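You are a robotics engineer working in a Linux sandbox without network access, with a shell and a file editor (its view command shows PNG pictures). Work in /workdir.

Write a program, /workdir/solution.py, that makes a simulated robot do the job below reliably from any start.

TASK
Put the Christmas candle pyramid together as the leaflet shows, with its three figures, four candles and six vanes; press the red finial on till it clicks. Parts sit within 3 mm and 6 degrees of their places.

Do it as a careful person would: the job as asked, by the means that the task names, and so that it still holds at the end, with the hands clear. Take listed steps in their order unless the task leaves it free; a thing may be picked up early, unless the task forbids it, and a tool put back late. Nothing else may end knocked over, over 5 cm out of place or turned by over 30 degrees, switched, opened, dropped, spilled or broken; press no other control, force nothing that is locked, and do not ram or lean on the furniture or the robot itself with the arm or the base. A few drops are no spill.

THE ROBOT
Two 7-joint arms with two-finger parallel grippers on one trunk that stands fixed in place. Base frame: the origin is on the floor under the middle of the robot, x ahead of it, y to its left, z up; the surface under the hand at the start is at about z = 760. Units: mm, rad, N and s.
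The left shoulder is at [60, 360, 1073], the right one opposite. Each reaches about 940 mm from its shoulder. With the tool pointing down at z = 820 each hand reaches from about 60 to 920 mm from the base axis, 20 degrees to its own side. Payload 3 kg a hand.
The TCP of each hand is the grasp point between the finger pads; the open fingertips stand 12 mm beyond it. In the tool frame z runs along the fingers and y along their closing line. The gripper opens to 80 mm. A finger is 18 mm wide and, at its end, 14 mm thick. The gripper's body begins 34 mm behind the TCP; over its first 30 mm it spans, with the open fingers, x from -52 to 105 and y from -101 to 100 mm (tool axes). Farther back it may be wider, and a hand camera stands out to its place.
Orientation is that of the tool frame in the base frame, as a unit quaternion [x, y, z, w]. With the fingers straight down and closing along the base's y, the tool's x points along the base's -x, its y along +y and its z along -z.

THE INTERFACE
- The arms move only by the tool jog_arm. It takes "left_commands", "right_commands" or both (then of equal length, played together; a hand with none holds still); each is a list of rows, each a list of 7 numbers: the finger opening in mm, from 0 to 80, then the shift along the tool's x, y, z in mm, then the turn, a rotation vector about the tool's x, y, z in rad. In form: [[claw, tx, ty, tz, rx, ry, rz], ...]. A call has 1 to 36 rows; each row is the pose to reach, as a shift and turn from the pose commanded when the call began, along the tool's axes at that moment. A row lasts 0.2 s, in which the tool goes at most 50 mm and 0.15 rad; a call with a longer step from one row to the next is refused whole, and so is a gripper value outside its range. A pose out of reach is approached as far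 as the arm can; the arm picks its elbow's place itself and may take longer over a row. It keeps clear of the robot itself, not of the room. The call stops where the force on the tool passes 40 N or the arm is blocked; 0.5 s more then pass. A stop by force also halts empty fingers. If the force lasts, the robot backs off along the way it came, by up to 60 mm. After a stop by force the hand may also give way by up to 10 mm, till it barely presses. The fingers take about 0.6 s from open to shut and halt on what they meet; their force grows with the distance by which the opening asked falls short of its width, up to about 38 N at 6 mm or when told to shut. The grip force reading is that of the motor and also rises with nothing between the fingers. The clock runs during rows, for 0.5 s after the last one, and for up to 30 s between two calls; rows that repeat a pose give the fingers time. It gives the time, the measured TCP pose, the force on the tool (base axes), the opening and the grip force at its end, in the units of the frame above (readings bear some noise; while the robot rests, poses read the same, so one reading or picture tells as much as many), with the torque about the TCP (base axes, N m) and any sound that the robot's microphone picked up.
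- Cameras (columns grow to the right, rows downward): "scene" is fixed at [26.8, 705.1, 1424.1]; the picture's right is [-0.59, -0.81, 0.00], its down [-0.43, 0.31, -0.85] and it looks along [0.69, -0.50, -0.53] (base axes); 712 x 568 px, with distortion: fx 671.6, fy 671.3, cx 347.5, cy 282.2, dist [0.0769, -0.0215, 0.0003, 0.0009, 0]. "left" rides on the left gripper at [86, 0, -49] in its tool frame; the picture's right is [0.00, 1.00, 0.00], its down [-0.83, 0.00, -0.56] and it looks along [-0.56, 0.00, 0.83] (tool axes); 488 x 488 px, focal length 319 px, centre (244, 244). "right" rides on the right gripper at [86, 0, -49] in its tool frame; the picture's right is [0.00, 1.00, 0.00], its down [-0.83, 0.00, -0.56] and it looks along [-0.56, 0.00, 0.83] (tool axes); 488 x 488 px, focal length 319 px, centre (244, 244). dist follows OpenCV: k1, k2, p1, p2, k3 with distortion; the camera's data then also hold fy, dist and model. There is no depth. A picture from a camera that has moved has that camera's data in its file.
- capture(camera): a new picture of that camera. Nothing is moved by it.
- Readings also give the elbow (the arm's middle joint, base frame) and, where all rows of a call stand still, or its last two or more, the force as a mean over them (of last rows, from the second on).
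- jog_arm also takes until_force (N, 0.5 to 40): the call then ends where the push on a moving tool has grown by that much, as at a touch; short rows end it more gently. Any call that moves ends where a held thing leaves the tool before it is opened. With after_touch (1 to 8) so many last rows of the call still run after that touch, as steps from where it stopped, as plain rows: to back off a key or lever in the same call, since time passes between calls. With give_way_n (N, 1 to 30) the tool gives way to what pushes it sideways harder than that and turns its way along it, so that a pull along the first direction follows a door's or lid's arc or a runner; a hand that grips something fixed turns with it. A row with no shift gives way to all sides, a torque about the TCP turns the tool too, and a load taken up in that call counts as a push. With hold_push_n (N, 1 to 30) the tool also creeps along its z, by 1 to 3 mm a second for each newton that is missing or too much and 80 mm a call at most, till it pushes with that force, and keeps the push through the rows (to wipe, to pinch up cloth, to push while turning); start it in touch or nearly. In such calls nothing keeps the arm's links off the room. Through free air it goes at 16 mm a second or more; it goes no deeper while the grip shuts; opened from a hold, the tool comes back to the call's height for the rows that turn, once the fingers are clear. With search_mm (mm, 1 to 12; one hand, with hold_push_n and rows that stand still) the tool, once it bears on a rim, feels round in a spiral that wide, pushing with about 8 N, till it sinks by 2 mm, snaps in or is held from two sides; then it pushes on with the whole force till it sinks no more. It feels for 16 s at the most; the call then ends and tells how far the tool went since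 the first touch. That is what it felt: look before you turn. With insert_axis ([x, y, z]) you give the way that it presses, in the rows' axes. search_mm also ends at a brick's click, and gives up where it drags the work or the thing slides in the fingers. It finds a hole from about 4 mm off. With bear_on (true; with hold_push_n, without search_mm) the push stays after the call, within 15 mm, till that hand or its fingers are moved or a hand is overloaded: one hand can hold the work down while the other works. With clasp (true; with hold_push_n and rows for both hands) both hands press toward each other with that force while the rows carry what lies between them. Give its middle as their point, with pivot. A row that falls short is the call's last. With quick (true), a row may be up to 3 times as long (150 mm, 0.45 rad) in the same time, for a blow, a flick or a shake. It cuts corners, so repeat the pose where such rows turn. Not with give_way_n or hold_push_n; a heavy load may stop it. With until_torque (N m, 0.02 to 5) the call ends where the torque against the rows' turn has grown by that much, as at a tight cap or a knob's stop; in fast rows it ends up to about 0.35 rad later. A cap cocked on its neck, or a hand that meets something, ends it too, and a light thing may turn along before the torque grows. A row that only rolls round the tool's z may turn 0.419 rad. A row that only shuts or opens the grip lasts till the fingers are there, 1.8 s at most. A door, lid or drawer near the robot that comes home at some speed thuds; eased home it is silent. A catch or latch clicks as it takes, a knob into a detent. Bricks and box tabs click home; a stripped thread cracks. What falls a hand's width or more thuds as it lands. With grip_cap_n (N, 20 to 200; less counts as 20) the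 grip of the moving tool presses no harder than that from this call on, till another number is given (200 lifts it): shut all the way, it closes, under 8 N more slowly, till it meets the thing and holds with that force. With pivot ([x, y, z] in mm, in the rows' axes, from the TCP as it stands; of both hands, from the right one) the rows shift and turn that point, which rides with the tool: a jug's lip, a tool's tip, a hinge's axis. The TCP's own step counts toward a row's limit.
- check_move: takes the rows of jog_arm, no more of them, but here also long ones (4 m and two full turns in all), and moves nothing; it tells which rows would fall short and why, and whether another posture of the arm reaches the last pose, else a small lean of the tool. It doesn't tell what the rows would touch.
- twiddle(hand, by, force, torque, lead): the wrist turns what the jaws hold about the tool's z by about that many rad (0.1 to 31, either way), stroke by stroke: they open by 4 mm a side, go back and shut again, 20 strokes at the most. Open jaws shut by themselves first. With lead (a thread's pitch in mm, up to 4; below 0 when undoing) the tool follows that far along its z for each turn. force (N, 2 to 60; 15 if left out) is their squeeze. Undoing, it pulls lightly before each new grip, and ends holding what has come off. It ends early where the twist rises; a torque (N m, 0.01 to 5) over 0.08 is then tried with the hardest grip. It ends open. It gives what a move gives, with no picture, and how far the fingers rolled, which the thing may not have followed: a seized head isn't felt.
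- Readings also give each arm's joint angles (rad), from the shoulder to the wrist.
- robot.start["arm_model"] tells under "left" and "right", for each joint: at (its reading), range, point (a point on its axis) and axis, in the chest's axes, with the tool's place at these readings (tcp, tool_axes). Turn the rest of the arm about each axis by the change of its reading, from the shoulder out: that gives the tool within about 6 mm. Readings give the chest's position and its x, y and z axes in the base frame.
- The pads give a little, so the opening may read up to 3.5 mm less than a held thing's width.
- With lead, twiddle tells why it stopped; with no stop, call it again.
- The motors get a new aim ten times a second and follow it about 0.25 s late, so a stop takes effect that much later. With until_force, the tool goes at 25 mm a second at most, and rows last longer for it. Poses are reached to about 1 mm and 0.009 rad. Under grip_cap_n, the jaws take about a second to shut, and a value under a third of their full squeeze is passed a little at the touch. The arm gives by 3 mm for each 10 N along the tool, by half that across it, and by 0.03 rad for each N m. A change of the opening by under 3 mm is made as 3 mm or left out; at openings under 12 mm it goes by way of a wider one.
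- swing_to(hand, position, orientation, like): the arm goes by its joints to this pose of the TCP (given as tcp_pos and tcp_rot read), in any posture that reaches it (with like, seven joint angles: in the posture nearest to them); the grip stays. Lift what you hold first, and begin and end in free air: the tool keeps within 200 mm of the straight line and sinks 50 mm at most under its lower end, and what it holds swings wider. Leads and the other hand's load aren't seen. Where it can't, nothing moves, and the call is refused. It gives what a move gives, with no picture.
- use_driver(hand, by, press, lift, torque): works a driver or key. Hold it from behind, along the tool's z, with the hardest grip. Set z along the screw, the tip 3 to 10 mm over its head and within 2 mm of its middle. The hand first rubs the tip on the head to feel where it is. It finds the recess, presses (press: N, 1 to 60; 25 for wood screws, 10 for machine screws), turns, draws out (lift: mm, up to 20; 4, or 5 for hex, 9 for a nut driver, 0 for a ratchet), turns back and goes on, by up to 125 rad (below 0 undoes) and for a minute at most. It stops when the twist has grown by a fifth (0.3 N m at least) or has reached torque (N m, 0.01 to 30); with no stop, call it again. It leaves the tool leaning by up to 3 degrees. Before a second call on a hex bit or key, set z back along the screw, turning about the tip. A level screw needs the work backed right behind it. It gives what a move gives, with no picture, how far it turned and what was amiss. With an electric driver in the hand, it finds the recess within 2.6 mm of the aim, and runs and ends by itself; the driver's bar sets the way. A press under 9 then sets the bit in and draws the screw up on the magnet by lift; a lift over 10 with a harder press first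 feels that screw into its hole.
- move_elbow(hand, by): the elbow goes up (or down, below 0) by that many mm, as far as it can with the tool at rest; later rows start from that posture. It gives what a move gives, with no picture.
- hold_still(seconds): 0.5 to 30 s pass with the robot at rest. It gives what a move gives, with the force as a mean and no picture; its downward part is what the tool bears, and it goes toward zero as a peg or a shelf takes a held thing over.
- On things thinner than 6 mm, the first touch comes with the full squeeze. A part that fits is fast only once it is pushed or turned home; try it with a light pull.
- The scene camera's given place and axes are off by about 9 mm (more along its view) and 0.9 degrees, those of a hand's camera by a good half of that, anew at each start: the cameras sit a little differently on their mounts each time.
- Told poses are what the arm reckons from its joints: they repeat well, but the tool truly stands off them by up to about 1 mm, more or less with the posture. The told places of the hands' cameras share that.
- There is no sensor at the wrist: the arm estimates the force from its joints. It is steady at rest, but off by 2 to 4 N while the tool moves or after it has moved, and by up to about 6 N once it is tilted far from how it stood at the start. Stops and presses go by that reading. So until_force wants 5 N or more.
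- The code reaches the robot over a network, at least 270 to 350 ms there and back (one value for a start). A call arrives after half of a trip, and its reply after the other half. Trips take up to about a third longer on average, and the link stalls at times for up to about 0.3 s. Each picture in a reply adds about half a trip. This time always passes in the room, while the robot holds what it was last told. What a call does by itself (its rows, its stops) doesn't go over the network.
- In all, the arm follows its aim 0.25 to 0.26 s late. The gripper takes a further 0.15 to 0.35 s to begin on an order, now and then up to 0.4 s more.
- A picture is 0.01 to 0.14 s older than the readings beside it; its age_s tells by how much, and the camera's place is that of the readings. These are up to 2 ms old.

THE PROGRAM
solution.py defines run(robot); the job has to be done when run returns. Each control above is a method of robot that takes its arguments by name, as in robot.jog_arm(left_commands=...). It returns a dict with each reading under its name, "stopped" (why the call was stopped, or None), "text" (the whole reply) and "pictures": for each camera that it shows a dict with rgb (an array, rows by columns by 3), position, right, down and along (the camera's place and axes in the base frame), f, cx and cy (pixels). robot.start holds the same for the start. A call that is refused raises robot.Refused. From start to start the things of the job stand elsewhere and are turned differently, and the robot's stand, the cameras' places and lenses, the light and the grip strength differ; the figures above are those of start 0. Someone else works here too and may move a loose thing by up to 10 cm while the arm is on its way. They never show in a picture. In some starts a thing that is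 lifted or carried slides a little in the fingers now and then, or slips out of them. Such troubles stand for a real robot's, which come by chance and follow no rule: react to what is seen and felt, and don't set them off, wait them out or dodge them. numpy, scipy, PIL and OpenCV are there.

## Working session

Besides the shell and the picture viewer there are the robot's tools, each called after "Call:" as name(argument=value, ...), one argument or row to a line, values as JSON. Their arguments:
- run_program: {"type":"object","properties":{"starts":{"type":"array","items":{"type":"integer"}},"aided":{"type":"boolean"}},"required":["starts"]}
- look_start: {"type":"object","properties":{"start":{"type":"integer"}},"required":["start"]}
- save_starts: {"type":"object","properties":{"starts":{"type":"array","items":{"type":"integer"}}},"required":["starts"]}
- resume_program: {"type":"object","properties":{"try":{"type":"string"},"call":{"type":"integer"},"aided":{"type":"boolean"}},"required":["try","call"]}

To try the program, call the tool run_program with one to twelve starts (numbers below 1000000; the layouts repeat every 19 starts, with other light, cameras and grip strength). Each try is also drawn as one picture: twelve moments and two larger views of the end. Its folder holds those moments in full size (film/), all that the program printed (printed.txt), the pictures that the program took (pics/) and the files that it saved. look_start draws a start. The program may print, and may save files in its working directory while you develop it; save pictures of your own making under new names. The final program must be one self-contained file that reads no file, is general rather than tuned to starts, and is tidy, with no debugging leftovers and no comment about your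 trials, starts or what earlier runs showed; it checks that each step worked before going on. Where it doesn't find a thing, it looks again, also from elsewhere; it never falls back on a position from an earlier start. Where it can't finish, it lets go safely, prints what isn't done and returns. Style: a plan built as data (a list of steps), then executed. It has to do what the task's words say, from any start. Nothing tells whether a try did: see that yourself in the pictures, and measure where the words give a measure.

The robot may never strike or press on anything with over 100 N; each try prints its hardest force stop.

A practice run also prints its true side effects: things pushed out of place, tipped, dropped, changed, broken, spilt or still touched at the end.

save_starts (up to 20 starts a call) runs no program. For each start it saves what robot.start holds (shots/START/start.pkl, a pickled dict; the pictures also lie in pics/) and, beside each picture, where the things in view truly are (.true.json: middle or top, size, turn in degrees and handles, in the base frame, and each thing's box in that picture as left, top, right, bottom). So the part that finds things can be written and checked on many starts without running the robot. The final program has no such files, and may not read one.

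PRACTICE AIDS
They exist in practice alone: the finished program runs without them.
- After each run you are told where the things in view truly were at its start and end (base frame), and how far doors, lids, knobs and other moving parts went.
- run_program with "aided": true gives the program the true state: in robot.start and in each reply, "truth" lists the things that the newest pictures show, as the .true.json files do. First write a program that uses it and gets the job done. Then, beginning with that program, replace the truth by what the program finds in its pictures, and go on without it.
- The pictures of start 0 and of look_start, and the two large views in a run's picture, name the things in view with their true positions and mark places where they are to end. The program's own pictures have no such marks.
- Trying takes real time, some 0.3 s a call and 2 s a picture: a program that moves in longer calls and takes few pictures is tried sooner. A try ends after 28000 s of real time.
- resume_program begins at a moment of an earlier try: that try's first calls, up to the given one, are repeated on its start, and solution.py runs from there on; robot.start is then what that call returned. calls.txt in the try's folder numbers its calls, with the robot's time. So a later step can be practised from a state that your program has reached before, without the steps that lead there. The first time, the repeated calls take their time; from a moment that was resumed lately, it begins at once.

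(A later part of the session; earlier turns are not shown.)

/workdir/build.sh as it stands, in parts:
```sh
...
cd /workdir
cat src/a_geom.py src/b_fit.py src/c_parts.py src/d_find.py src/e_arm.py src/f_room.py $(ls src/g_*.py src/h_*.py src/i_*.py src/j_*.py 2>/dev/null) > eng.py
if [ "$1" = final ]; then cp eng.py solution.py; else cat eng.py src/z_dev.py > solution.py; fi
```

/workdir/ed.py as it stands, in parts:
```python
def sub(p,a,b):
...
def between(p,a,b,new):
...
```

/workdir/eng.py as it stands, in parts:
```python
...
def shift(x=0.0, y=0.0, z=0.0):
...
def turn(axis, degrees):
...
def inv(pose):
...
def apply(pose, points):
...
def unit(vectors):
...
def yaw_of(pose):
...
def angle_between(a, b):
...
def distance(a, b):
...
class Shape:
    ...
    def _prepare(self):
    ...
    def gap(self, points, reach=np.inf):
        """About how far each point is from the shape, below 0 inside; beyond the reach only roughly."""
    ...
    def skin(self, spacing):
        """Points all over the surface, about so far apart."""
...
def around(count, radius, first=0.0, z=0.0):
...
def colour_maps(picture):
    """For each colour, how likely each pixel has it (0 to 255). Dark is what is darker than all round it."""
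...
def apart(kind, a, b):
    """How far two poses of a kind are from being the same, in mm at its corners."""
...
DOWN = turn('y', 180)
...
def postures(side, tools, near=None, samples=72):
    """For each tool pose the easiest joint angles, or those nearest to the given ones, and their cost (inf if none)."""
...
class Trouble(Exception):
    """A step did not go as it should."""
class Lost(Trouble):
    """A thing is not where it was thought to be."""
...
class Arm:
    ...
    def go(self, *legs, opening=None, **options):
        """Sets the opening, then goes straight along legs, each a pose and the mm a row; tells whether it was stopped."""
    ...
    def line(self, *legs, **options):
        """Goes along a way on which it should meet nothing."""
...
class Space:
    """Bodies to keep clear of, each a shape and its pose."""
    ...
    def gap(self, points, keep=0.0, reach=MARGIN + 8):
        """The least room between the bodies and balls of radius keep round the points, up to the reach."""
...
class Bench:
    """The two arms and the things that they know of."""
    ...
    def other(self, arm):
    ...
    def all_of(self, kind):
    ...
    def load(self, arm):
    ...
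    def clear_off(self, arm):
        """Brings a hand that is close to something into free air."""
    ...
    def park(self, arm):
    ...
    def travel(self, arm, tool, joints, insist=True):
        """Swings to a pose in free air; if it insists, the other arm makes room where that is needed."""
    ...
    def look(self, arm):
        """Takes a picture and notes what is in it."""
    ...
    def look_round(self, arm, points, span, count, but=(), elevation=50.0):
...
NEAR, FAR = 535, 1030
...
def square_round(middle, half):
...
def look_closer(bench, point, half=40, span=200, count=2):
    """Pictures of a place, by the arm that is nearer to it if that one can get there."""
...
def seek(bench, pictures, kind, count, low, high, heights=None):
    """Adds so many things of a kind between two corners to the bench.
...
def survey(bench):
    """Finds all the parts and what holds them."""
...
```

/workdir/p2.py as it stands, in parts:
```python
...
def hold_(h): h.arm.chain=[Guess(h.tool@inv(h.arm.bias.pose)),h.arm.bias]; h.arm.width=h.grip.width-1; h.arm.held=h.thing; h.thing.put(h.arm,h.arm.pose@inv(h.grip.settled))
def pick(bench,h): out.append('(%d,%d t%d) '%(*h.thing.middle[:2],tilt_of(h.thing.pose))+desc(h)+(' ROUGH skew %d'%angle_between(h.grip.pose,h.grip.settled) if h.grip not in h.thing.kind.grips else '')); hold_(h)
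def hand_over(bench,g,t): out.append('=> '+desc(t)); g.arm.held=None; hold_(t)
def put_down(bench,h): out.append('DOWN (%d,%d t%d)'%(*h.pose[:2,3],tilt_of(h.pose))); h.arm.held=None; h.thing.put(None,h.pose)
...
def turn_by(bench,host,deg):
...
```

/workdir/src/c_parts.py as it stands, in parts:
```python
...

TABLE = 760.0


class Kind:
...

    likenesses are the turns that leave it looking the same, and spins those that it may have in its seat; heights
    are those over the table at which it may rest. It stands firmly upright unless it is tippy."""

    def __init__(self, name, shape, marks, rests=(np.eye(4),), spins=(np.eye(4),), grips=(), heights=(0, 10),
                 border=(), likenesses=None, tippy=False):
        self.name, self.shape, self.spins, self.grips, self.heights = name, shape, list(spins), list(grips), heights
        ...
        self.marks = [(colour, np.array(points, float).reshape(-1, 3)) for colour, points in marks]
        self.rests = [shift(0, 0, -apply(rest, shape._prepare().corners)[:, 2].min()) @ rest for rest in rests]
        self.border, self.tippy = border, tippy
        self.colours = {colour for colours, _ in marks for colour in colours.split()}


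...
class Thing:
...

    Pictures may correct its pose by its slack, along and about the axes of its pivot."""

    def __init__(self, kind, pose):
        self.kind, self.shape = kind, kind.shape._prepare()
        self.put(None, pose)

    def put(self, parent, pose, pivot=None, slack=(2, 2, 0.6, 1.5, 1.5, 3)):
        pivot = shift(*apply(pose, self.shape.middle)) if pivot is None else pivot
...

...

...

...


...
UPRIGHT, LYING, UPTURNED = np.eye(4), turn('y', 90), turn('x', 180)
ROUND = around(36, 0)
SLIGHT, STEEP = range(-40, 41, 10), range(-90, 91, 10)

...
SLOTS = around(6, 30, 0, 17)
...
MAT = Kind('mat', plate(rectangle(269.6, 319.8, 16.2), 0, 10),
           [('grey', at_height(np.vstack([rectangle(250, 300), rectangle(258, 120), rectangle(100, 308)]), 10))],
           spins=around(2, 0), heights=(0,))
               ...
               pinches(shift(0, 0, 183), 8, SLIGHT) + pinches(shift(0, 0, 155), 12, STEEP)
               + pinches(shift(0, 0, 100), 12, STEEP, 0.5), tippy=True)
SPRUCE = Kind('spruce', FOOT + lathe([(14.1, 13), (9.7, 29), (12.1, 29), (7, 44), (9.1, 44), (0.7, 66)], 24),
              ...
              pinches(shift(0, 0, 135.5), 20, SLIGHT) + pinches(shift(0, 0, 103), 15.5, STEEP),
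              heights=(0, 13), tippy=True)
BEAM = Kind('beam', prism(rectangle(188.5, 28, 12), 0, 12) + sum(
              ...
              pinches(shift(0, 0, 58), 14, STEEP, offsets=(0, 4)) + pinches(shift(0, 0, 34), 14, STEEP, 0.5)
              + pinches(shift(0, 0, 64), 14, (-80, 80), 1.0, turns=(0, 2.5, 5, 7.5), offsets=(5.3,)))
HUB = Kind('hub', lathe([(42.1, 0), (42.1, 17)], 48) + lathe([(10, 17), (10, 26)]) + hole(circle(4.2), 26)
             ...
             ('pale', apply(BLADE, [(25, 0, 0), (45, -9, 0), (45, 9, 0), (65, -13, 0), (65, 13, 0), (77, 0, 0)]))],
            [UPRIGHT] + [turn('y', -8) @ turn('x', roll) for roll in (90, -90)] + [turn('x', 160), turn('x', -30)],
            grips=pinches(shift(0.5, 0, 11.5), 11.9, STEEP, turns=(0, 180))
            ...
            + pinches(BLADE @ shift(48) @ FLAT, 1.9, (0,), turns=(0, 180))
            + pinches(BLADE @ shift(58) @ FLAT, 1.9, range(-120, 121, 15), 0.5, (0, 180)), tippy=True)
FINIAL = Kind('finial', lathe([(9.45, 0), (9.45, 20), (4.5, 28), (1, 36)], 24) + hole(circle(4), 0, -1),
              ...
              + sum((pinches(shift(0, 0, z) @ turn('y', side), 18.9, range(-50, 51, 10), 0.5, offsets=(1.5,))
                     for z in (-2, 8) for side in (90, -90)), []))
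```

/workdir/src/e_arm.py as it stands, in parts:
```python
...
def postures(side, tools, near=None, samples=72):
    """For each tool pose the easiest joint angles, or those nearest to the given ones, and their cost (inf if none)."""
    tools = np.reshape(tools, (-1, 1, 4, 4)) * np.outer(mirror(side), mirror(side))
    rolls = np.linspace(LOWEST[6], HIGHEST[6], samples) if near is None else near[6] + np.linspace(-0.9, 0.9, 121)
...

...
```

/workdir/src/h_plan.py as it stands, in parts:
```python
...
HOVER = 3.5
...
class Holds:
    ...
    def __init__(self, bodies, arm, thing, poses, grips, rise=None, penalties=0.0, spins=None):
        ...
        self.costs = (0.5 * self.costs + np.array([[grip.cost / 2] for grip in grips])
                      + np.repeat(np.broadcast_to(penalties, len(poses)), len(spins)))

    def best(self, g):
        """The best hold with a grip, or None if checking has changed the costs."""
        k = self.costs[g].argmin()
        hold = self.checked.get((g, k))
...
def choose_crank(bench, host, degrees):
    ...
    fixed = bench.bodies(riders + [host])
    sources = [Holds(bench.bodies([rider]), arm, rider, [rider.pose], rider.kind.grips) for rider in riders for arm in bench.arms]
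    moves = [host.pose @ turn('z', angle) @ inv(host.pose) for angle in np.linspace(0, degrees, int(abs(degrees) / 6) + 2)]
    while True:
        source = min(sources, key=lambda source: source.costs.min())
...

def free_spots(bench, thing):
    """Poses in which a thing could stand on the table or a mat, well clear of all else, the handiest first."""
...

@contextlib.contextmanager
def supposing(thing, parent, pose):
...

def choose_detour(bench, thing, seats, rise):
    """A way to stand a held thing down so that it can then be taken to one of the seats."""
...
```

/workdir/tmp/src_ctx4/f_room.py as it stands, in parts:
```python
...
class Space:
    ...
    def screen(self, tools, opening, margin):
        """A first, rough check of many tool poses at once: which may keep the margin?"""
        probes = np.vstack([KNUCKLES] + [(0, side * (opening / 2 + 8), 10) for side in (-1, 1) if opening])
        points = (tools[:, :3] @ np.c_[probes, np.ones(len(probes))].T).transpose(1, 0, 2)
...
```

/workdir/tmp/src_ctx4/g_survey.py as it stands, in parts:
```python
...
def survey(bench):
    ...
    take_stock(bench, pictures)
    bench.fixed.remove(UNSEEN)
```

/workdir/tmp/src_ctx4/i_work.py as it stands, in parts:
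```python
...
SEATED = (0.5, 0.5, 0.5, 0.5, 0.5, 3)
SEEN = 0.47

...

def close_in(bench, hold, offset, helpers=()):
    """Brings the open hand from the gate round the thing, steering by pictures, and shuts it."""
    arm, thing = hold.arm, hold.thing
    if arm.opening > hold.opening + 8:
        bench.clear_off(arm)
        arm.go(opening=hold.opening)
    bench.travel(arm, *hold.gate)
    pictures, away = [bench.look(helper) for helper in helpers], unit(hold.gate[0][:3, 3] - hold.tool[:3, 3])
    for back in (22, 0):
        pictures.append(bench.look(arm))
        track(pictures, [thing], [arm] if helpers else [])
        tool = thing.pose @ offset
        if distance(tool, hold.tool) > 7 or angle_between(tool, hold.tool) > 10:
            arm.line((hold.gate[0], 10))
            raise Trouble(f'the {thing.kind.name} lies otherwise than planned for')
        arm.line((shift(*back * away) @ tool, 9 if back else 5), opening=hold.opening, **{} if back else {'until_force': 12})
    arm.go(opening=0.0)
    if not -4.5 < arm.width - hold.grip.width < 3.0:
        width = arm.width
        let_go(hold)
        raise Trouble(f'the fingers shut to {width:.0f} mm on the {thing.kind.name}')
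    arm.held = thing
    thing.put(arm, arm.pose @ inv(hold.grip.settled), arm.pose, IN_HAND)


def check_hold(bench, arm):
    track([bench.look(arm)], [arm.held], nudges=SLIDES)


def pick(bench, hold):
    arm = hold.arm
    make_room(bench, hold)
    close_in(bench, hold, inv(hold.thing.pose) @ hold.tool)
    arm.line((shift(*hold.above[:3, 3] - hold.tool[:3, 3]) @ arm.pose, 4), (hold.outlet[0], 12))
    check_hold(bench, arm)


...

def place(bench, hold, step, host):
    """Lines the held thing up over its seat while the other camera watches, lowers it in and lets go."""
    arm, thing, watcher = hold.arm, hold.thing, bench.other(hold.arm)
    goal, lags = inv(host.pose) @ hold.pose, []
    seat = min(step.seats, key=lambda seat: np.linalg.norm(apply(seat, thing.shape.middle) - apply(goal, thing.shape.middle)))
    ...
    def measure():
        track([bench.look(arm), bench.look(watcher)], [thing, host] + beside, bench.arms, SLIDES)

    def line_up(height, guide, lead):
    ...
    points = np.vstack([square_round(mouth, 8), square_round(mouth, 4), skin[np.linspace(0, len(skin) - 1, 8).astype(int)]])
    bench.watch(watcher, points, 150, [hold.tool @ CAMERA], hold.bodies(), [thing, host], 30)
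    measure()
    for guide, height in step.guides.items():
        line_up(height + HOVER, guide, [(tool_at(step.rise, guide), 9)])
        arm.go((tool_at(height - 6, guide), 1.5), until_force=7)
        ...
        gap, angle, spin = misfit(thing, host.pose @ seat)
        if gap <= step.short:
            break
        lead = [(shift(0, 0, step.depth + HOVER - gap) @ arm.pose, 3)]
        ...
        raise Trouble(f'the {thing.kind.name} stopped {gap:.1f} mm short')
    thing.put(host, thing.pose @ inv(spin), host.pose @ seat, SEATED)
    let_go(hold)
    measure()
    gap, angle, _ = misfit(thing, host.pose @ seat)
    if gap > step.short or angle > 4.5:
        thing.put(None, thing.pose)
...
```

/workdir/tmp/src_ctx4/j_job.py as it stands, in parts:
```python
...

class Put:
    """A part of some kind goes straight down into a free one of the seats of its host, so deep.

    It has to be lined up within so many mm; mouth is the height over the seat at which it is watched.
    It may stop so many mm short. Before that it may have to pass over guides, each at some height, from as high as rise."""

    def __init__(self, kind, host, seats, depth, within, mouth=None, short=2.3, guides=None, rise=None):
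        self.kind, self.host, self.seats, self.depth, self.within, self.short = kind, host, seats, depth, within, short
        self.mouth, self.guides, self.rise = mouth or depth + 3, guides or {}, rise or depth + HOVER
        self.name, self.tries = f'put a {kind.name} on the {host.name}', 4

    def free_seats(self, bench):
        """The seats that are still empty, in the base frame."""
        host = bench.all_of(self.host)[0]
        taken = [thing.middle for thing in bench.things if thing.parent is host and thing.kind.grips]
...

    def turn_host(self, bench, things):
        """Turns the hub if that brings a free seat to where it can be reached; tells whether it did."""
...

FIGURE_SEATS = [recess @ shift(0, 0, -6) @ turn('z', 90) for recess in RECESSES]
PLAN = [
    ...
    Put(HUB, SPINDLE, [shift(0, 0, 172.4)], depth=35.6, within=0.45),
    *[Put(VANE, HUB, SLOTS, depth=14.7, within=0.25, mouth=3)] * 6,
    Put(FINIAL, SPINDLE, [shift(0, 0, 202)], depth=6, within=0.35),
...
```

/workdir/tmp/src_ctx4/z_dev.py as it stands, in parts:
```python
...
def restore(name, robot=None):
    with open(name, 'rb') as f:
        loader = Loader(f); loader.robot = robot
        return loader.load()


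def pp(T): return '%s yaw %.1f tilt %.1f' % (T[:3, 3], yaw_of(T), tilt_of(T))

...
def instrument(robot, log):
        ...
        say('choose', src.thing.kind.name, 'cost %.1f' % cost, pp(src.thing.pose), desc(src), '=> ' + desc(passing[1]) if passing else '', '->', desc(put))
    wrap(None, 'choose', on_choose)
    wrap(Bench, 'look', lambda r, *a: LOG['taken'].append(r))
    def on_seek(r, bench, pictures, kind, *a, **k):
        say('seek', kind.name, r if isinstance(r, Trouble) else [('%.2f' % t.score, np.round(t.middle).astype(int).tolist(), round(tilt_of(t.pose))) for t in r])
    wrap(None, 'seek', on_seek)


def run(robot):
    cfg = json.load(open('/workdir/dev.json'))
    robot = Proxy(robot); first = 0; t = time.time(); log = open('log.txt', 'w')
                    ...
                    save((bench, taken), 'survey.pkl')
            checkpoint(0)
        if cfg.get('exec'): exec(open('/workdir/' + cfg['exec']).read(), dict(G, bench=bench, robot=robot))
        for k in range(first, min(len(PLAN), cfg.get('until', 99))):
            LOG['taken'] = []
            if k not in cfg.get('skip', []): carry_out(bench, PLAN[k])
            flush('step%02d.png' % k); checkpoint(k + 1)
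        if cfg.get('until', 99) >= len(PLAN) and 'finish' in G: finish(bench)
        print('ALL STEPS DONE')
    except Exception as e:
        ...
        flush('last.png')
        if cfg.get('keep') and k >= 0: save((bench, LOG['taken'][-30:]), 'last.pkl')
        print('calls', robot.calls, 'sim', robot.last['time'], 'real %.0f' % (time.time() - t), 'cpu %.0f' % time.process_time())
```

```bash
cd /workdir; cp -r src tmp/src_ctx5; cat > tmp/k.py <<'E'
import sys; sys.path.insert(0,'.')
from ed import *
# ---- kinds: stable ways to lay a thing down
sub('c_parts.py','''    are those over the table at which it may rest. It stands firmly upright unless it is tippy."""''','''    are those over the table at which it may rest, and lays the ways in which it stays put when it is set down."""''')
sub('c_parts.py','''border=(), likenesses=None, tippy=False):''','''border=(), likenesses=None, lays=(np.eye(4),)):''')
sub('c_parts.py','''        self.rests = [shift(0, 0, -apply(rest, shape._prepare().corners)[:, 2].min()) @ rest for rest in rests]
        self.border, self.tippy = border, tippy
''','''        self.rests, self.lays = ([shift(0, 0, -apply(pose, shape._prepare().corners)[:, 2].min()) @ pose for pose in poses]
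                                 for poses in (rests, lays))
        self.border = border
''')
sub('c_parts.py','''STEEP, 0.5), tippy=True)''','''STEEP, 0.5), lays=[LYING])''')
sub('c_parts.py','''heights=(0, 13), tippy=True)''','''heights=(0, 13), lays=[LYING])''')
sub('c_parts.py','''0.5, (0, 180)), tippy=True)''','''0.5, (0, 180)), lays=ON_EDGE)''')
sub('c_parts.py','''[UPRIGHT] + [turn('y', -8) @ turn('x', roll) for roll in (90, -90)] + [turn''','''[UPRIGHT] + ON_EDGE + [turn''')
sub('c_parts.py','''ROUND = around(36, 0)
''','''ON_EDGE = [turn('y', -8) @ turn('x', roll) for roll in (90, -90)]
ROUND = around(36, 0)
''')
sub('c_parts.py','''for side in (90, -90)), []))''','''for side in (90, -90)), []), lays=[UPRIGHT, LYING])''')
sub('c_parts.py','''turns=(0, 2.5, 5, 7.5), offsets=(5.3,)))''','''turns=(0, 2.5, 5, 7.5), offsets=(5.3,)),
              lays=[UPRIGHT, LYING])''')
sub('c_parts.py','''    Pictures may correct its pose by its slack, along and about the axes of its pivot."""''','''    Pictures may correct its pose by its slack, along and about the axes of its pivot. Its misses are the tool poses
    at which gripping it has failed."""''')
sub('c_parts.py','''        self.kind, self.shape = kind, kind.shape._prepare()
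''','''        self.kind, self.shape, self.misses = kind, kind.shape._prepare(), []
''')
# ---- planner
sub('h_plan.py','''                      + np.repeat(np.broadcast_to(penalties, len(poses)), len(spins)))
''','''                      + np.repeat(np.broadcast_to(penalties, len(poses)), len(spins)))
        for miss in getattr(thing, 'misses', []):
            alike = np.abs(np.einsum('...ij,ij->...j', self.tools[..., :3, :3], miss[:3, :3]))[..., 1:].min(-1) > 0.93
            self.costs += 3 * (alike & (np.linalg.norm(self.tools[..., :3, 3] - miss[:3, 3], axis=-1) < 12))
''')
sub('h_plan.py','''    sources = [Holds(bench.bodies([rider]), arm, rider, [rider.pose], rider.kind.grips) for rider in riders for arm in bench.arms]
''','''    sources = [Holds(bench.bodies([rider]), arm, rider, [rider.pose], rider.kind.grips)
               for rider in riders for arm in bench.arms if not arm.held]
''')
between('h_plan.py','def free_spots','@contextlib','''def free_spots(bench, thing, lay):
    """Poses in which a thing could lie so on the table or a mat, well clear of all else, the handiest first."""
    mats, middle = bench.all_of(MAT), bench.all_of(BASE)[0].middle
    others = Space([(other.shape, other.pose) for other in bench.things if other is not thing and other.kind is not MAT])
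    yaws, found = [0] if thing.kind.round and lay[2, 2] > 0.99 else range(0, 360, 45), []
    for x, y, yaw in itertools.product((600, 640, 680), range(-420, 421, 60), yaws):
        pose = shift(x, middle[1] + y, TABLE) @ turn('z', yaw) @ shift(*-apply(lay, thing.shape.middle)[:2]) @ lay
        points = apply(pose, thing.shape.skin(12))
        over = np.min([mat.shape.gap(apply(inv(mat.pose), points * (1, 1, 0) + (0, 0, TABLE + 5))) for mat in mats], axis=0)
        if (over.max() < -4 or over.min() > 8) and points[:, 0].min() > NEAR + 25:
            pose = shift(0, 0, 10 * (over.max() < 0)) @ pose
            room = others.gap(apply(pose, thing.shape.skin(12)), reach=70)
            if room > 25:
                found.append((abs(middle[1] + y) / 300 - room / 40, len(found), pose))
    return [pose for _, _, pose in sorted(found)]


''')
between('h_plan.py','def choose_detour',None,'''def ways_down(bench, thing):
    """Ways to set a held thing down, each unlike those before."""
    for lay in thing.kind.lays:
        spots = free_spots(bench, thing, lay)
        for _ in range(8):
            way = spots and choose(bench, [thing], spots[:60], HOVER, np.arange(len(spots[:60])) / 30)
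            if not way:
                spots = spots[60:]
                continue
            yield way
            down = way[3].pose
            spots = [spot for spot in spots if distance(spot, down) > 130
                     or apart(thing.kind, shift(*down[:3, 3] - spot[:3, 3]) @ spot, down) > 5]


def choose_detour(bench, thing, seats, rise):
    """A way to set a held thing down so that it can then be taken to one of the seats."""
    for way in ways_down(bench, thing):
        with supposing(thing, None, way[3].pose):
            if choose(bench, [thing], seats, rise):
                return way
    return None
''')
# ---- work
between('i_work.py','def close_in','def pick(','''def close_in(bench, hold, offset, helpers=()):
    """Brings the open hand from the gate round the thing, steering by pictures, and shuts it."""
    arm, thing, grip = hold.arm, hold.thing, hold.grip
    if arm.opening > hold.opening + 8:
        bench.clear_off(arm)
        arm.go(opening=hold.opening)
    bench.travel(arm, *hold.gate)
    pictures, away = [bench.look(helper) for helper in helpers], unit(hold.gate[0][:3, 3] - hold.tool[:3, 3])
    for back in (22, 0):
        pictures.append(bench.look(arm))
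        track(pictures, [thing], [arm] if helpers else [])
        tool = thing.pose @ offset
        if distance(tool, hold.tool) > 7 or angle_between(tool, hold.tool) > 10:
            arm.line((hold.gate[0], 10))
            raise Trouble(f'the {thing.kind.name} lies otherwise than planned for')
        arm.go((shift(*back * away) @ tool, 9 if back else 5), opening=hold.opening, **{} if back else {'until_force': 10})
    short = distance(arm.pose, tool)
    if short < 4:
        arm.go(opening=0.0)
    if short >= 4 or not max(0.7, grip.width - 4.5) < arm.width < grip.span + 3:
        thing.misses.append(tool)
        width = arm.width
        let_go(hold)
        raise Trouble(f'the fingers stopped {short:.0f} mm short and {width:.0f} mm wide at the {thing.kind.name}')
    arm.held = thing
    thing.put(arm, arm.pose @ inv(grip.settled), arm.pose, IN_HAND)


def check_hold(bench, arm, nudges=()):
    track([bench.look(arm)], [arm.held], nudges=list(nudges) + SLIDES)


''')
sub('i_work.py','''(hold.outlet[0], 12))
    check_hold(bench, arm)
''','''(hold.outlet[0], 12))
    check_hold(bench, arm, [inv(hold.grip.pose) @ hold.grip.settled])
''')
sub('i_work.py','''def place(bench, hold, step, host):''','''def press_home(arm, name):
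    """Pushes the held thing straight down till it clicks."""
    start = arm.pose
    for force in (20, 14):
        arm.go((shift(0, 0, -16) @ start, 0.8), until_force=force)
        if 'click' in arm.reply['text']:
            break
    else:
        print(f'the {name} did not click')
    arm.go((shift(0, 0, 1) @ arm.pose, 1.5))


def place(bench, hold, step, host):''')
sub('i_work.py','''        track([bench.look(arm), bench.look(watcher)], [thing, host] + beside, bench.arms, SLIDES)
''','''        pictures = [bench.look(arm), bench.look(watcher)]
        track(pictures, [thing, host] + beside, bench.arms, SLIDES)
        return pictures
''')
sub('i_work.py','''[thing, host], 30)
    measure()
''','''[thing, host], 30)
    if agreement(measure(), base) < GLIMPSED and host is base:
        raise Lost(base)
''')
sub('i_work.py','''    arm, thing, watcher = hold.arm, hold.thing, bench.other(hold.arm)
''','''    arm, thing, watcher, (base,) = hold.arm, hold.thing, bench.other(hold.arm), bench.all_of(BASE)
''')
sub('i_work.py','SEEN = 0.47','SEEN, GLIMPSED = 0.47, 0.15')
sub('i_work.py','''        if gap <= step.short:
''','''        if gap <= step.short + step.snap:
''')
sub('i_work.py','''    thing.put(host, thing.pose @ inv(spin), host.pose @ seat, SEATED)
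''','''    if step.snap:
        press_home(arm, thing.kind.name)
        measure()
    thing.put(host, thing.pose @ inv(spin), host.pose @ seat, SEATED)
''')
sub('i_work.py','angle > 4.5:','angle > step.askew:')
# ---- job
between('j_job.py','class Put:','    def free_seats','''class Put:
    """A part of some kind goes straight down into a free one of the seats of its host, so deep.

    It has to be lined up within so many mm; mouth is the height over the seat at which it is watched.
    It may end so many mm short and degrees askew, and needs a firm push over the last mm of its snap.
    Before that it may have to pass over guides, each at some height, from as high as rise."""

    def __init__(self, kind, host, seats, depth, within, mouth=None, askew=4.5, snap=0.0, guides=None, rise=None):
        self.kind, self.host, self.seats, self.depth, self.within = kind, host, seats, depth, within
        self.mouth, self.guides, self.rise = mouth or depth + 3, guides or {}, rise or depth + HOVER
        self.askew, self.snap, self.short, self.tries = askew, snap, 2.3, 4
        self.name, self.needed = f'put a {kind.name} on the {host.name}', True

''')
between('j_job.py','    def turn_host','FIGURE_SEATS','''    def choose(self, bench, things):
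        """The best way to a free seat; those that are easy to reach are saved for the awkward parts that come last."""
        seats, middle = self.free_seats(bench), bench.all_of(BASE)[0].middle
        ease = [1.5 + 1.5 * unit((seat[:3, 3] - middle)[:2]) @ (-0.77, 0.64) for seat in seats]
        return choose(bench, things, seats, self.rise, np.subtract(ease, min(ease)))

    def turn_host(self, bench, things):
        """Turns the hub if that brings a free seat to where it can be reached; tells whether it did."""
        host = bench.all_of(self.host)[0]
        for degrees in (60, -60, 120, -120, 180) if any(thing.parent is host for thing in bench.all_of(VANE)) else ():
            with supposing(host, host.parent, host.pose @ turn('z', degrees)):
                way = self.choose(bench, things)
            if way:
                turn_by(bench, host, np.clip(degrees, -60, 60))
                return True
        return False

    def advance(self, bench):
        """Does the next thing toward this step; tells whether that was the last."""
        host, seats = bench.all_of(self.host)[0], self.free_seats(bench)
        held = [arm.held for arm in bench.arms if arm.held]
        things = held or [thing for thing in bench.all_of(self.kind) if not thing.parent]
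        way = self.choose(bench, things)
        if held and way and not way[2]:
            place(bench, way[3], self, host)
            return True
        if held:
            detours = (choose_relay, choose_detour) if self.kind is VANE else (choose_detour, choose_relay)
            way = way or next(filter(None, (detour(bench, held[0], seats, self.rise) for detour in detours)), None)
            if way:
                hand_over(bench, *way[2]) if way[2] else put_down(bench, way[3])
            elif not self.turn_host(bench, things):
                raise Trouble(f'there is no way to {self.name}')
        elif way or not self.turn_host(bench, things):
            hold = way[1] if way else choose_any(bench, things)
            if not hold:
                raise Trouble(f'no {self.kind.name} can be picked up')
            pick(bench, hold)
        return False


class Turn:
    """The turntable or the hub is turned to stand as the leaflet shows it."""

    def __init__(self, kind):
        self.kind, self.name, self.needed = kind, f'turn the {kind.name} as drawn', False

    def advance(self, bench):
        host, base = bench.all_of(self.kind)[0], bench.all_of(BASE)[0]
        degrees = min((yaw_of(inv(host.pose @ spin) @ base.pose) for spin in self.kind.spins), key=abs)
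        if abs(degrees) > 3:
            turn_by(bench, host, np.clip(degrees, -60, 60))
        return abs(degrees) <= 3


''')
between('j_job.py','    *[Put(VANE',None,'''    *[Put(VANE, HUB, SLOTS, depth=14.7, within=0.5, mouth=3, askew=7.5)] * 6,
    Turn(HUB),
    Put(FINIAL, SPINDLE, [shift(0, 0, 198.6)], depth=9.4, within=0.35, snap=4),
    Turn(TURNTABLE),
]
ANY_HEIGHT = (0, 10, 18, 25, 33)


def set_down(bench, arm):
    """Lays down what a hand holds: as planned if there is a way, and else as it hangs, till it touches."""
    thing = arm.held
    for way in itertools.islice(ways_down(bench, thing), 4):
        if not way[2]:
            with contextlib.suppress(Trouble):
                return put_down(bench, way[3])
    if arm.held:
        tools = np.array([shift(*spot[:2, 3], TABLE + 130) @ turn('z', yaw) @ DOWN
                          for spot in free_spots(bench, thing, thing.kind.lays[0])[:24] for yaw in (0, 90, -90)])
        joints, costs = postures(arm.side, tools)
        best = np.argmin(costs + np.arange(len(costs)) / 20)
        bench.travel(arm, tools[best], joints[best])
        arm.go((shift(0, 0, -125) @ tools[best], 4), until_force=6)
        arm.held = None
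        thing.put(None, thing.pose)
        arm.go((tools[best], 10), opening=min(80.0, arm.width + 25))


def find_in_hand(bench, arm):
    """Looks from all sides at a thing that has moved in the fingers; tells whether it was made out."""
    bench.clear_off(arm)
    swings = [turn('y', angle) @ slide for angle in (0, 50, -50, 90, -90) for slide in SLIDES[:2] + SLIDES[4:6]]
    with contextlib.suppress(Trouble):
        pictures = bench.look_round(bench.other(arm), square_round(arm.pose[:3, 3], 25), 170, 2, [arm.held], 20)
        track(pictures + [bench.look(arm)], [arm.held], bench.arms, SLIDES + swings)
        return True
    return False


def find_again(bench, thing):
    """Searches for a thing in the hand that held it, and else round the place where it was last seen."""
    arm = thing.parent if thing.parent in bench.arms else None
    if arm and arm.width > 0.7:
        if find_in_hand(bench, arm):
            return
        set_down(bench, arm)
    elif arm:
        arm.held = None
    middle, slack = thing.middle, thing.slack if thing.kind is BASE else LOOSE
    thing.put(None, thing.pose)
    pictures = look_closer(bench, np.r_[middle[:2], TABLE + 20], 100, 280, 3)
    place_in_list = bench.things.index(thing)
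    bench.things.remove(thing)
    for picture in pictures:
        picture.covers = [cover for cover in picture.covers if cover[1][-1] is not thing.rest]
    try:
        (found,) = seek(bench, pictures, thing.kind, 1, middle[:2] - 140, middle[:2] + 140,
                        None if thing.kind is BASE else ANY_HEIGHT)
        bench.things.remove(found)
        thing.put(None, found.pose, slack=slack)
    finally:
        bench.things.insert(place_in_list, thing)


def carry_out(bench, step):
    troubles = 0
    while True:
        try:
            if step.advance(bench):
                return
        except Trouble as trouble:
            print(f'{step.name}: {trouble}')
            troubles += 1
            if troubles > 6:
                raise
            if isinstance(trouble, Lost):
                find_again(bench, trouble.thing)


def stand_back(bench):
    for arm in bench.arms:
        with contextlib.suppress(Trouble):
            if arm.held:
                set_down(bench, arm)
        with contextlib.suppress(Trouble):
            bench.park(arm)


def run(robot):
    bench, undone = Bench(robot), list(PLAN)
    try:
        survey(bench)
        for step in PLAN:
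            with contextlib.suppress(*[] if step.needed else [Trouble]):
                carry_out(bench, step)
                undone.remove(step)
    except Trouble as trouble:
        print(f'Giving up: {trouble}')
    stand_back(bench)
    print('Not done: ' + '; '.join(step.name for step in undone) if undone else 'The pyramid is put together.')
''')
sub('c_parts.py','slack=(2, 2, 0.6, 1.5, 1.5, 3)):','slack=LOOSE):')
sub('c_parts.py','TABLE = 760.0\n','TABLE = 760.0\nLOOSE = (2, 2, 0.6, 1.5, 1.5, 3)\n')
sub('z_dev.py',"""        if cfg.get('until', 99) >= len(PLAN) and 'finish' in G: finish(bench)
""","""        if cfg.get('until', 99) >= len(PLAN): stand_back(bench)
""")
sub('z_dev.py',"""            if k not in cfg.get('skip', []): carry_out(bench, PLAN[k])
""","""            with contextlib.suppress(*[] if PLAN[k].needed else [Trouble]):
                if k not in cfg.get('skip', []): carry_out(bench, PLAN[k])
""")
sub('z_dev.py',"""    wrap(None, 'choose', on_choose)
""","""    wrap(None, 'choose', on_choose)
    wrap(None, 'choose_any', lambda r, *a: say('choose_any', r and (desc(r), pp(r.thing.pose), 'span %.0f skew %.0f cost %.1f' % (r.grip.span, angle_between(r.grip.pose, r.grip.settled), r.grip.cost))))
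    wrap(None, 'press_home', lambda r, arm, *a: say('PRESS', robot.last['text'], list(robot.last)))
    def loud(*a, file=None, **k):
        import builtins
        builtins.print(*a, file=file, **k)
        if file is None: say('PRINT', *a)
    G['print'] = loud
""")
sub('z_dev.py',"""        loader = Loader(f); loader.robot = robot
        return loader.load()
""","""        loader = Loader(f); loader.robot = robot
        out = loader.load()
        for t in (out[0] if type(out) is tuple else out).things: vars(t).setdefault('misses', [])
        return out
""")
sub('h_plan.py',"getattr(thing, 'misses', [])","thing.misses")
E
python tmp/k.py && ./build.sh && (timeout 560 python p2.py 38 40 43 45 47 48 49 50 51 52 -s vane finial  > tmp/pa.txt 2>&1 &  timeout 560 python p2.py 54 55 20 22 23 25 27 34 37 -s vane finial > tmp/pb.txt 2>&1 ; wait); cat tmp/pa.txt tmp/pb.txt | cut -c1-330
```

```text
start 38 by 119
vane       5s (810,-155 t2) r[w12 o28 at [ 1  0 15] lean 3 az 2] => l[w2 o18 at [60 -2 10] lean 82 az 98] -> az269 lean 110/228 o15
vane       8s (880,-278 t74) r[w2 o24 at [ 61 -17   6] lean 38 az 175] ROUGH skew 28 => l[w33 o49 at [0 7 2] lean 104 az 111] => r[w2 o18 at [62  0 12] lean 48 az 298] -> az149 lean 89/149 o15
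vane       2s (813,-53 t2) r[w37 o53 at [61 -4 19] lean 35 az 223] ROUGH skew 0 => l[w2 o18 at [62  0 12] lean 74 az 107] -> az89 lean 89/89 o15
vane       1s (792,-374 t61) r[w26 o42 at [ -1 -11  13] lean 19 az 146] ROUGH skew 0 => l[w2 o18 at [59  3 13] lean 25 az 131] -> az29 lean 61/102 o15
start 40 by 119
vane       2s (585,57 t89) l[w33 o49 at [ 2 -9  2] lean 1 az 84] => r[w2 o18 at [61  0 12] lean 40 az 290] -> az270 lean 89/270 o15
vane       6s (714,-219 t75) r[w2 o25 at [ 69 -14   6] lean 46 az 116] ROUGH skew 26 => l[w33 o49 at [0 7 2] lean 106 az 112] => r[w2 o18 at [62  0 12] lean 48 az 298] -> az150 lean 89/150 o15
vane       1s (839,-402 t149) r[w13 o29 at [  1   2 -17] lean 28 az 173] ROUGH skew 0 => l[w12 o28 at [ 4  0 15] lean 62 az 70] -> az330 lean 10/150 o9
vane       1s (845,-48 t74) r[w2 o23 at [ 41 -14   8] lean 39 az 239] ROUGH skew 28 => l[w2 o18 at [60  2 13] lean 61 az 125] -> az90 lean 69/130 o15
start 43 by 120
vane       2s (582,-131 t90) l[w33 o39 at [ 1 -7  2] lean 2 az 98] => r[w2 o18 at [62  0 12] lean 40 az 290] -> az269 lean 90/269 o15
vane       6s (898,-306 t81) r[w2 o28 at [38 -6 11] lean 26 az 196] ROUGH skew 31 => l[w33 o43 at [-6  7  2] lean 74 az 113] => r[w2 o18 at [60  2 13] lean 60 az 277] -> az149 lean 69/190 o15
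vane       3s (756,-340 t73) r[w20 o36 at [ 1 -7 26] lean 24 az 234] ROUGH skew 0 => l[w2 o18 at [59  3 13] lean 62 az 124] -> az89 lean 61/162 o15
vane      13s (833,-66 t71) r[w2 o29 at [ 34 -14  10] lean 56 az 262] ROUGH skew 41 FAIL there is no way to put a vane on the hub [ 829.47 -105.31  792.31] yaw 73.3 tilt 102.0
finial     2s (733,-207 t91) r[w37 o53 at [11  2 19] lean 41 az 181] ROUGH skew 0 => l[w19 o35 at [-4  0 23] lean 60 az 111] -> az0 lean 39/107 o16
start 45 by 120
vane       4s (726,-348 t74) r[w2 o23 at [ 57 -14   5] lean 31 az 186] ROUGH skew 15 => l[w12 o28 at [ 4  0 15] lean 82 az 99] -> az329 lean 9/149 o9
vane       3s (706,-151 t75) r[w2 o27 at [ 67 -14   7] lean 21 az 106] ROUGH skew 30 => l[w12 o28 at [ 5  0 16] lean 86 az 96] -> az269 lean 0/332 o15
vane       2s (827,-373 t74) r[w2 o29 at [ 44 -11   9] lean 8 az 102] ROUGH skew 38 => l[w12 o28 at [ 4  0 15] lean 59 az 48] -> az89 lean 9/269 o9
vane       2s (808,-57 t2) r[w22 o38 at [-3 -6 22] lean 26 az 238] ROUGH skew 0 => l[w2 o18 at [61 -1 11] lean 78 az 92] -> az149 lean 97/136 o15
finial     6s (824,-280 t88) r[w19 o35 at [-5  0  7] lean 11 az 211] => l[w19 o35 at [ 0  0 21] lean 74 az 111] -> az0 lean 0/7 o16
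start 47 by -31
vane       2s (708,-506 t88) r[w33 o49 at [ 0 -9  2] lean 1 az 144] => l[w2 o18 at [59  3 13] lean 57 az 81] -> az29 lean 61/102 o15
vane       2s (825,-394 t74) r[w2 o26 at [ 63 -12   7] lean 23 az 172] ROUGH skew 24 => l[w12 o28 at [ 6  0 15] lean 63 az 63] -> az89 lean 9/89 o15
vane       2s (808,-208 t2) r[w22 o38 at [ 0 -2 20] lean 33 az 229] ROUGH skew 0 => l[w2 o18 at [61  2 12] lean 60 az 93] -> az149 lean 75/176 o15
start 48 by 20
vane       4s (578,-203 t89) r[w33 o43 at [ 2 -9  2] lean 1 az 92] => l[w2 o18 at [62  0 12] lean 30 az 120] -> az209 lean 90/209 o15
vane       2s (701,-471 t77) r[w2 o22 at [ 68 -14   5] lean 32 az 211] ROUGH skew 16 => l[w12 o28 at [ 4  0 15] lean 118 az 85] -> az329 lean 9/149 o9
vane       1s (855,-259 t72) r[w2 o26 at [ 69 -14   7] lean 34 az 232] ROUGH skew 28 => l[w12 o28 at [ 5  0 16] lean 97 az 58] -> az89 lean 0/138 o15
vane       6s (843,-436 t74) r[w2 o30 at [ 62 -10   9] lean 39 az 220] ROUGH skew 34 => l[w33 o49 at [0 7 2] lean 110 az 73] => r[w2 o18 at [62  0 12] lean 48 az 238] -> az149 lean 89/149 o15
finial     9s (710,-319 t89) r[w19 o25 at [-5  0 -2] lean 4 az 293] => l[w19 o35 at [-1  0 25] lean 50 az 140] -> az0 lean 10/149 o16
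start 49 by 20
vane       3s (585,-62 t89) r[w33 o49 at [ 2 -9  2] lean 1 az 179] => l[w2 o18 at [62  0 12] lean 50 az 120] -> az89 lean 90/89 o15
vane       1s (825,-160 t95) r[w2 o23 at [69 -7  8] lean 21 az 208] ROUGH skew 14 => l[w12 o28 at [ 4  0 15] lean 86 az 97] -> az329 lean 9/149 o9
vane       1s (800,-427 t5) r[w12 o22 at [-8  0 16] lean 4 az 79] ROUGH skew 0 => l[w2 o18 at [61 -2 11] lean 79 az 110] -> az149 lean 104/123 o15
finial     6s (872,-281 t89) r[w19 o35 at [-5  0 -2] lean 2 az 256] => l[w19 o35 at [-1  0 25] lean 50 az 140] -> az0 lean 9/149 o16
start 50 by 70
vane       3s (605,13 t89) l[w33 o49 at [ 2 -9  2] lean 2 az 292] => r[w2 o18 at [61 -1 11] lean 77 az 272] -> az269 lean 97/256 o15
vane       3s (715,-176 t75) r[w2 o26 at [ 62 -15   6] lean 22 az 185] ROUGH skew 25 => l[w12 o28 at [ 4  0 15] lean 84 az 99] -> az329 lean 9/149 o9
vane       2s (711,-409 t41) r[w26 o42 at [  0 -14  12] lean 9 az 117] ROUGH skew 0 => l[w2 o18 at [59  3 13] lean 58 az 153] -> az29 lean 61/102 o15
vane       2s (823,-418 t79) r[w2 o14 at [ 67 -16   5] lean 32 az 197] ROUGH skew 26 => l[w12 o28 at [ 5  0 15] lean 41 az 151] -> az89 lean 0/146 o15
vane       3s (761,-265 t41) r[w37 o53 at [65 -3 17] lean 29 az 156] ROUGH skew 0 => l[w33 o49 at [-1  7  2] lean 67 az 89] => r[w2 o18 at [61  2 12] lean 67 az 192] -> az149 lean 75/176 o15
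finial     5s (901,-342 t121) r[w19 o35 at [-3  0 -6] lean 19 az 149] => l[w19 o35 at [ 0  0 21] lean 56 az 77] -> az0 lean 0/253 o16
start 51 by 19
vane       1s (633,-313 t25) r[w12 o18 at [-2  0 14] lean 38 az 152] => l[w2 o18 at [62  0 12] lean 85 az 123] -> az89 lean 89/89 o15
vane       2s (645,-202 t74) r[w2 o28 at [ 66 -14   7] lean 30 az 265] ROUGH skew 32 => l[w12 o28 at [ 4  0 15] lean 95 az 102] -> az329 lean 9/149 o9
vane       4s (783,-182 t75) r[w2 o20 at [23 -5 12] lean 7 az 218] ROUGH skew 39 => l[w2 o18 at [60  2 13] lean 93 az 121] -> az149 lean 69/190 o15
finial     2s (719,-321 t90) r[w37 o53 at [-11   1  19] lean 4 az 294] ROUGH skew 0 => l[w19 o35 at [-2  0 25] lean 86 az 98] -> az0 lean 19/149 o16
start 52 by 120
vane       2s (818,-159 t89) r[w33 o49 at [ 3 -8  2] lean 11 az 163] => l[w2 o18 at [59  3 13] lean 46 az 92] -> az29 lean 61/102 o15
vane       2s (691,-380 t73) r[w2 o24 at [ 61 -15   5] lean 26 az 58] ROUGH skew 22 => l[w12 o28 at [ 5  0 16] lean 89 az 92] -> az269 lean 0/198 o15
vane       1s (791,-310 t73) r[w2 o18 at [78 -7  9] lean 30 az 208] ROUGH skew 21 => l[w12 o28 at [ 5  0 15] lean 95 az 100] -> az89 lean 0/129 o15
vane       2s (901,-258 t74) r[w19 o35 at [  2 -15  21] lean 24 az 180] ROUGH skew 0 => l[w2 o18 at [60  2 13] lean 59 az 115] -> az149 lean 69/190 o15
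start 54 by 20
vane       4s (611,-15 t89) r[w33 o49 at [ 2 -9  2] lean 1 az 43] => l[w2 o18 at [59  3 13] lean 54 az 116] -> az29 lean 61/102 o15
vane       3s (819,-461 t90) r[w33 o49 at [ 0 -9  2] lean 1 az 23] => l[w2 o18 at [61  1 12] lean 53 az 49] -> az89 lean 82/102 o15
vane       3s (801,-153 t2) r[w12 o28 at [ 3  0 15] lean 38 az 183] => l[w2 o18 at [61 -2 11] lean 77 az 94] -> az149 lean 104/123 o15
vane       1s (740,-464 t89) r[w2 o21 at [ 52 -11   7] lean 30 az 225] ROUGH skew 11 => l[w12 o28 at [ 4  0 15] lean 72 az 78] -> az329 lean 10/149 o9
start 55 by 120
vane       6s (807,-158 t2) r[w12 o28 at [ 0  0 15] lean 3 az 9] => l[w2 o18 at [61  0 12] lean 90 az 110] -> az90 lean 90/90 o15
vane       2s (807,-260 t2) r[w12 o28 at [ 4  0 15] lean 18 az 177] => l[w2 o18 at [59  3 13] lean 45 az 167] -> az30 lean 61/102 o15
vane       1s (724,-347 t72) r[w2 o29 at [ 66 -14   6] lean 21 az 154] ROUGH skew 30 => l[w12 o28 at [ 5  0 16] lean 100 az 115] -> az270 lean 0/356 o15
vane       2s (807,-56 t2) r[w37 o53 at [61 -3 19] lean 35 az 223] ROUGH skew 0 => l[w2 o18 at [61  0 12] lean 71 az 125] -> az150 lean 90/150 o15
finial    24s (895,-267 t89) r[w28 o44 at [-7  5 11] lean 41 az 183] ROUGH skew 0 DOWN (582,0 t90) (600,0 t90) r[w19 o35 at [-5  0 -2] lean 0 az 108] => l[w19 o35 at [ 0  0 25] lean 48 az 98] -> az0 lean 0/203 o16
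start 20 by -29
vane       2s (807,-212 t2) r[w12 o28 at [-2  0 14] lean 38 az 182] => l[w2 o18 at [62  0 12] lean 85 az 123] -> az89 lean 89/89 o15
vane       1s (735,-517 t78) r[w2 o26 at [ 48 -11   8] lean 32 az 249] ROUGH skew 26 => l[w12 o28 at [ 5  0 16] lean 87 az 119] -> az149 lean 0/90 o15
finial     6s (885,-480 t88) r[w19 o35 at [-4  0 -4] lean 33 az 220] => l[w19 o35 at [-2  0 25] lean 112 az 109] -> az0 lean 19/149 o16
start 22 by 20
vane       2s (809,-361 t3) r[w12 o28 at [ 5  0 15] lean 3 az 40] => l[w2 o18 at [61  0 12] lean 85 az 120] -> az89 lean 90/89 o15
vane       2s (586,-230 t90) r[w2 o20 at [ 68 -12   5] lean 49 az 237] ROUGH skew 6 => l[w12 o28 at [ 4  0 15] lean 37 az 155] -> az329 lean 9/149 o9
start 23 by 19
vane       3s (598,-7 t90) r[w33 o49 at [ 3 -8  2] lean 11 az 111] => l[w2 o18 at [62  0 12] lean 33 az 101] -> az89 lean 90/89 o15
vane       2s (703,-478 t76) r[w2 o24 at [ 60 -13   6] lean 25 az 188] ROUGH skew 21 => l[w12 o28 at [ 4  0 15] lean 87 az 116] -> az329 lean 10/149 o9
vane       2s (703,-270 t71) r[w2 o26 at [ 58 -14   6] lean 23 az 319] ROUGH skew 27 => l[w12 o28 at [ 5  0 16] lean 61 az 155] -> az149 lean 0/181 o15
finial     3s (888,-178 t51) r[w37 o53 at [ 9  4 21] lean 44 az 240] ROUGH skew 0 => l[w19 o35 at [-4  0 23] lean 71 az 71] -> az0 lean 39/107 o16
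start 25 by 20
vane       2s (796,-157 t2) r[w12 o28 at [ 3  0 15] lean 38 az 181] => l[w2 o18 at [62  0 12] lean 85 az 123] -> az89 lean 90/89 o15
vane       1s (717,-475 t74) r[w2 o25 at [ 56 -14   7] lean 21 az 46] ROUGH skew 30 => l[w12 o28 at [ 4  0 15] lean 93 az 103] -> az329 lean 9/149 o9
vane       1s (859,-433 t27) r[w20 o36 at [  0 -11  23] lean 15 az 101] ROUGH skew 0 => l[w2 o18 at [60 -2 10] lean 63 az 111] -> az149 lean 110/108 o15
finial    10s (893,-294 t88) r[w19 o35 at [6 8 4] lean 39 az 144] ROUGH skew 0 DOWN (600,-82 t90) (600,-100 t90) r[w19 o29 at [-5  0 22] lean 40 az 273] -> az0 lean 49/244 o16
start 27 by 119
vane       3s (808,-160 t2) r[w12 o28 at [ 0  0 15] lean 3 az 17] => l[w2 o18 at [61  0 12] lean 90 az 110] -> az89 lean 89/89 o15
vane       1s (919,-149 t87) r[w2 o28 at [32 -5 11] lean 35 az 187] ROUGH skew 31 => l[w2 o18 at [59  3 13] lean 70 az 113] -> az29 lean 61/102 o15
vane       1s (805,-58 t3) r[w13 o29 at [-13  -1  21] lean 44 az 184] ROUGH skew 0 => l[w2 o18 at [61 -1 11] lean 73 az 105] -> az149 lean 97/136 o15
start 34 by 119
vane       4s (810,-152 t1) r[w12 o28 at [ 0  0 15] lean 2 az 4] => l[w2 o18 at [60 -2 10] lean 82 az 98] -> az269 lean 110/228 o15
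vane       3s (715,-178 t73) r[w2 o22 at [ 72 -16   5] lean 36 az 208] ROUGH skew 20 => l[w12 o28 at [ 5  0 16] lean 104 az 111] -> az29 lean 0/230 o15
vane       1s (837,-291 t76) r[w2 o28 at [ 61 -10   8] lean 16 az 125] ROUGH skew 29 => l[w12 o28 at [ 5  0 16] lean 27 az 142] -> az89 lean 0/119 o15
vane       2s (916,-144 t57) r[w27 o43 at [-1 -8 13] lean 29 az 211] ROUGH skew 0 => l[w2 o18 at [61 -1 11] lean 76 az 179] -> az149 lean 97/136 o15
start 37 by 20
vane       2s (759,-437 t88) r[w2 o24 at [ 64 -15   6] lean 8 az 97] ROUGH skew 23 => l[w12 o28 at [ 4  0 15] lean 102 az 79] -> az329 lean 10/149 o9
vane       2s (920,-346 t89) r[w2 o22 at [72 -8  8] lean 24 az 205] ROUGH skew 11 => l[w12 o28 at [ 5  0 16] lean 109 az 116] -> az89 lean 0/178 o15
vane       2s (807,-157 t2) r[w21 o37 at [-1 -6 20] lean 33 az 244] ROUGH skew 0 => l[w2 o18 at [61  2 12] lean 57 az 62] -> az149 lean 75/176 o15
```

```bash
cd /workdir; cat > tmp/k.py <<'E'
import sys; sys.path.insert(0,'.')
from ed import *
sub('e_arm.py','''    tools = np.reshape(tools, (-1, 1, 4, 4)) *''','''    if np.size(tools) > 16 * 1000:
        return tuple(map(np.concatenate, zip(*(postures(side, half, near, samples) for half in np.array_split(tools, 2)))))
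    tools = np.reshape(tools, (-1, 1, 4, 4)) *''')
sub('f_room.py','''        probes = np.vstack([KNUCKLES] + [(0, side''','''        if len(tools) > 10000:
            return np.concatenate([self.screen(half, opening, margin) for half in np.array_split(tools, 2)])
        probes = np.vstack([KNUCKLES] + [(0, side''')
sub('g_survey.py','''    bench.fixed.remove(UNSEEN)
''','''    bench.fixed.remove(UNSEEN)
    colour_maps.cache_clear()
''')
sub('j_job.py','''        bench.things.insert(place_in_list, thing)
''','''        bench.things.insert(place_in_list, thing)
        colour_maps.cache_clear()
''')
sub('z_dev.py',"""    wrap(Bench, 'look', lambda r, *a: LOG['taken'].append(r))
""","""    def on_look(r, bench, *a):
        LOG['taken'].append(r)
        if UNSEEN not in bench.fixed: del LOG['taken'][:-12]
    wrap(Bench, 'look', on_look)
""")
sub('z_dev.py',"""            checkpoint(0)
""","""            taken = None
            checkpoint(0)
""")
sub('z_dev.py',"""        if cfg.get('keep') and k >= 0: save""","""        if k >= 0: save""")
sub('z_dev.py',"""        print('calls', robot.calls, 'sim', robot.last['time'], 'real %.0f' % (time.time() - t), 'cpu %.0f' % time.process_time())""","""        import resource
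        print('calls', robot.calls, 'sim', robot.last['time'], 'real %.0f' % (time.time() - t), 'cpu %.0f' % time.process_time(), 'MB', resource.getrusage(0).ru_maxrss // 1024)""")
E
python tmp/k.py && ./build.sh && python tmp/m.py | cut -c1-100; echo '{}' > dev.json
```

```text
start 10 10
import 84 84
vane       5s (807,-158 t2) r[w12 o28 at [ 0  0 15] lean 3 az 9] => l[w2 o18 at [61  0 12] lean 90 a
vane       1s (807,-260 t2) r[w12 o28 at [ 4  0 15] lean 18 az 177] => l[w2 o18 at [59  3 13] lean 4
vane       6s (724,-347 t72) r[w2 o27 at [ 64 -15   7] lean 32 az 104] ROUGH skew 30 => l[w33 o49 at
vane       2s (807,-56 t2) r[w21 o37 at [ 0 -2 23] lean 28 az 248] ROUGH skew 0 => l[w2 o18 at [60  
plan 140 127
```

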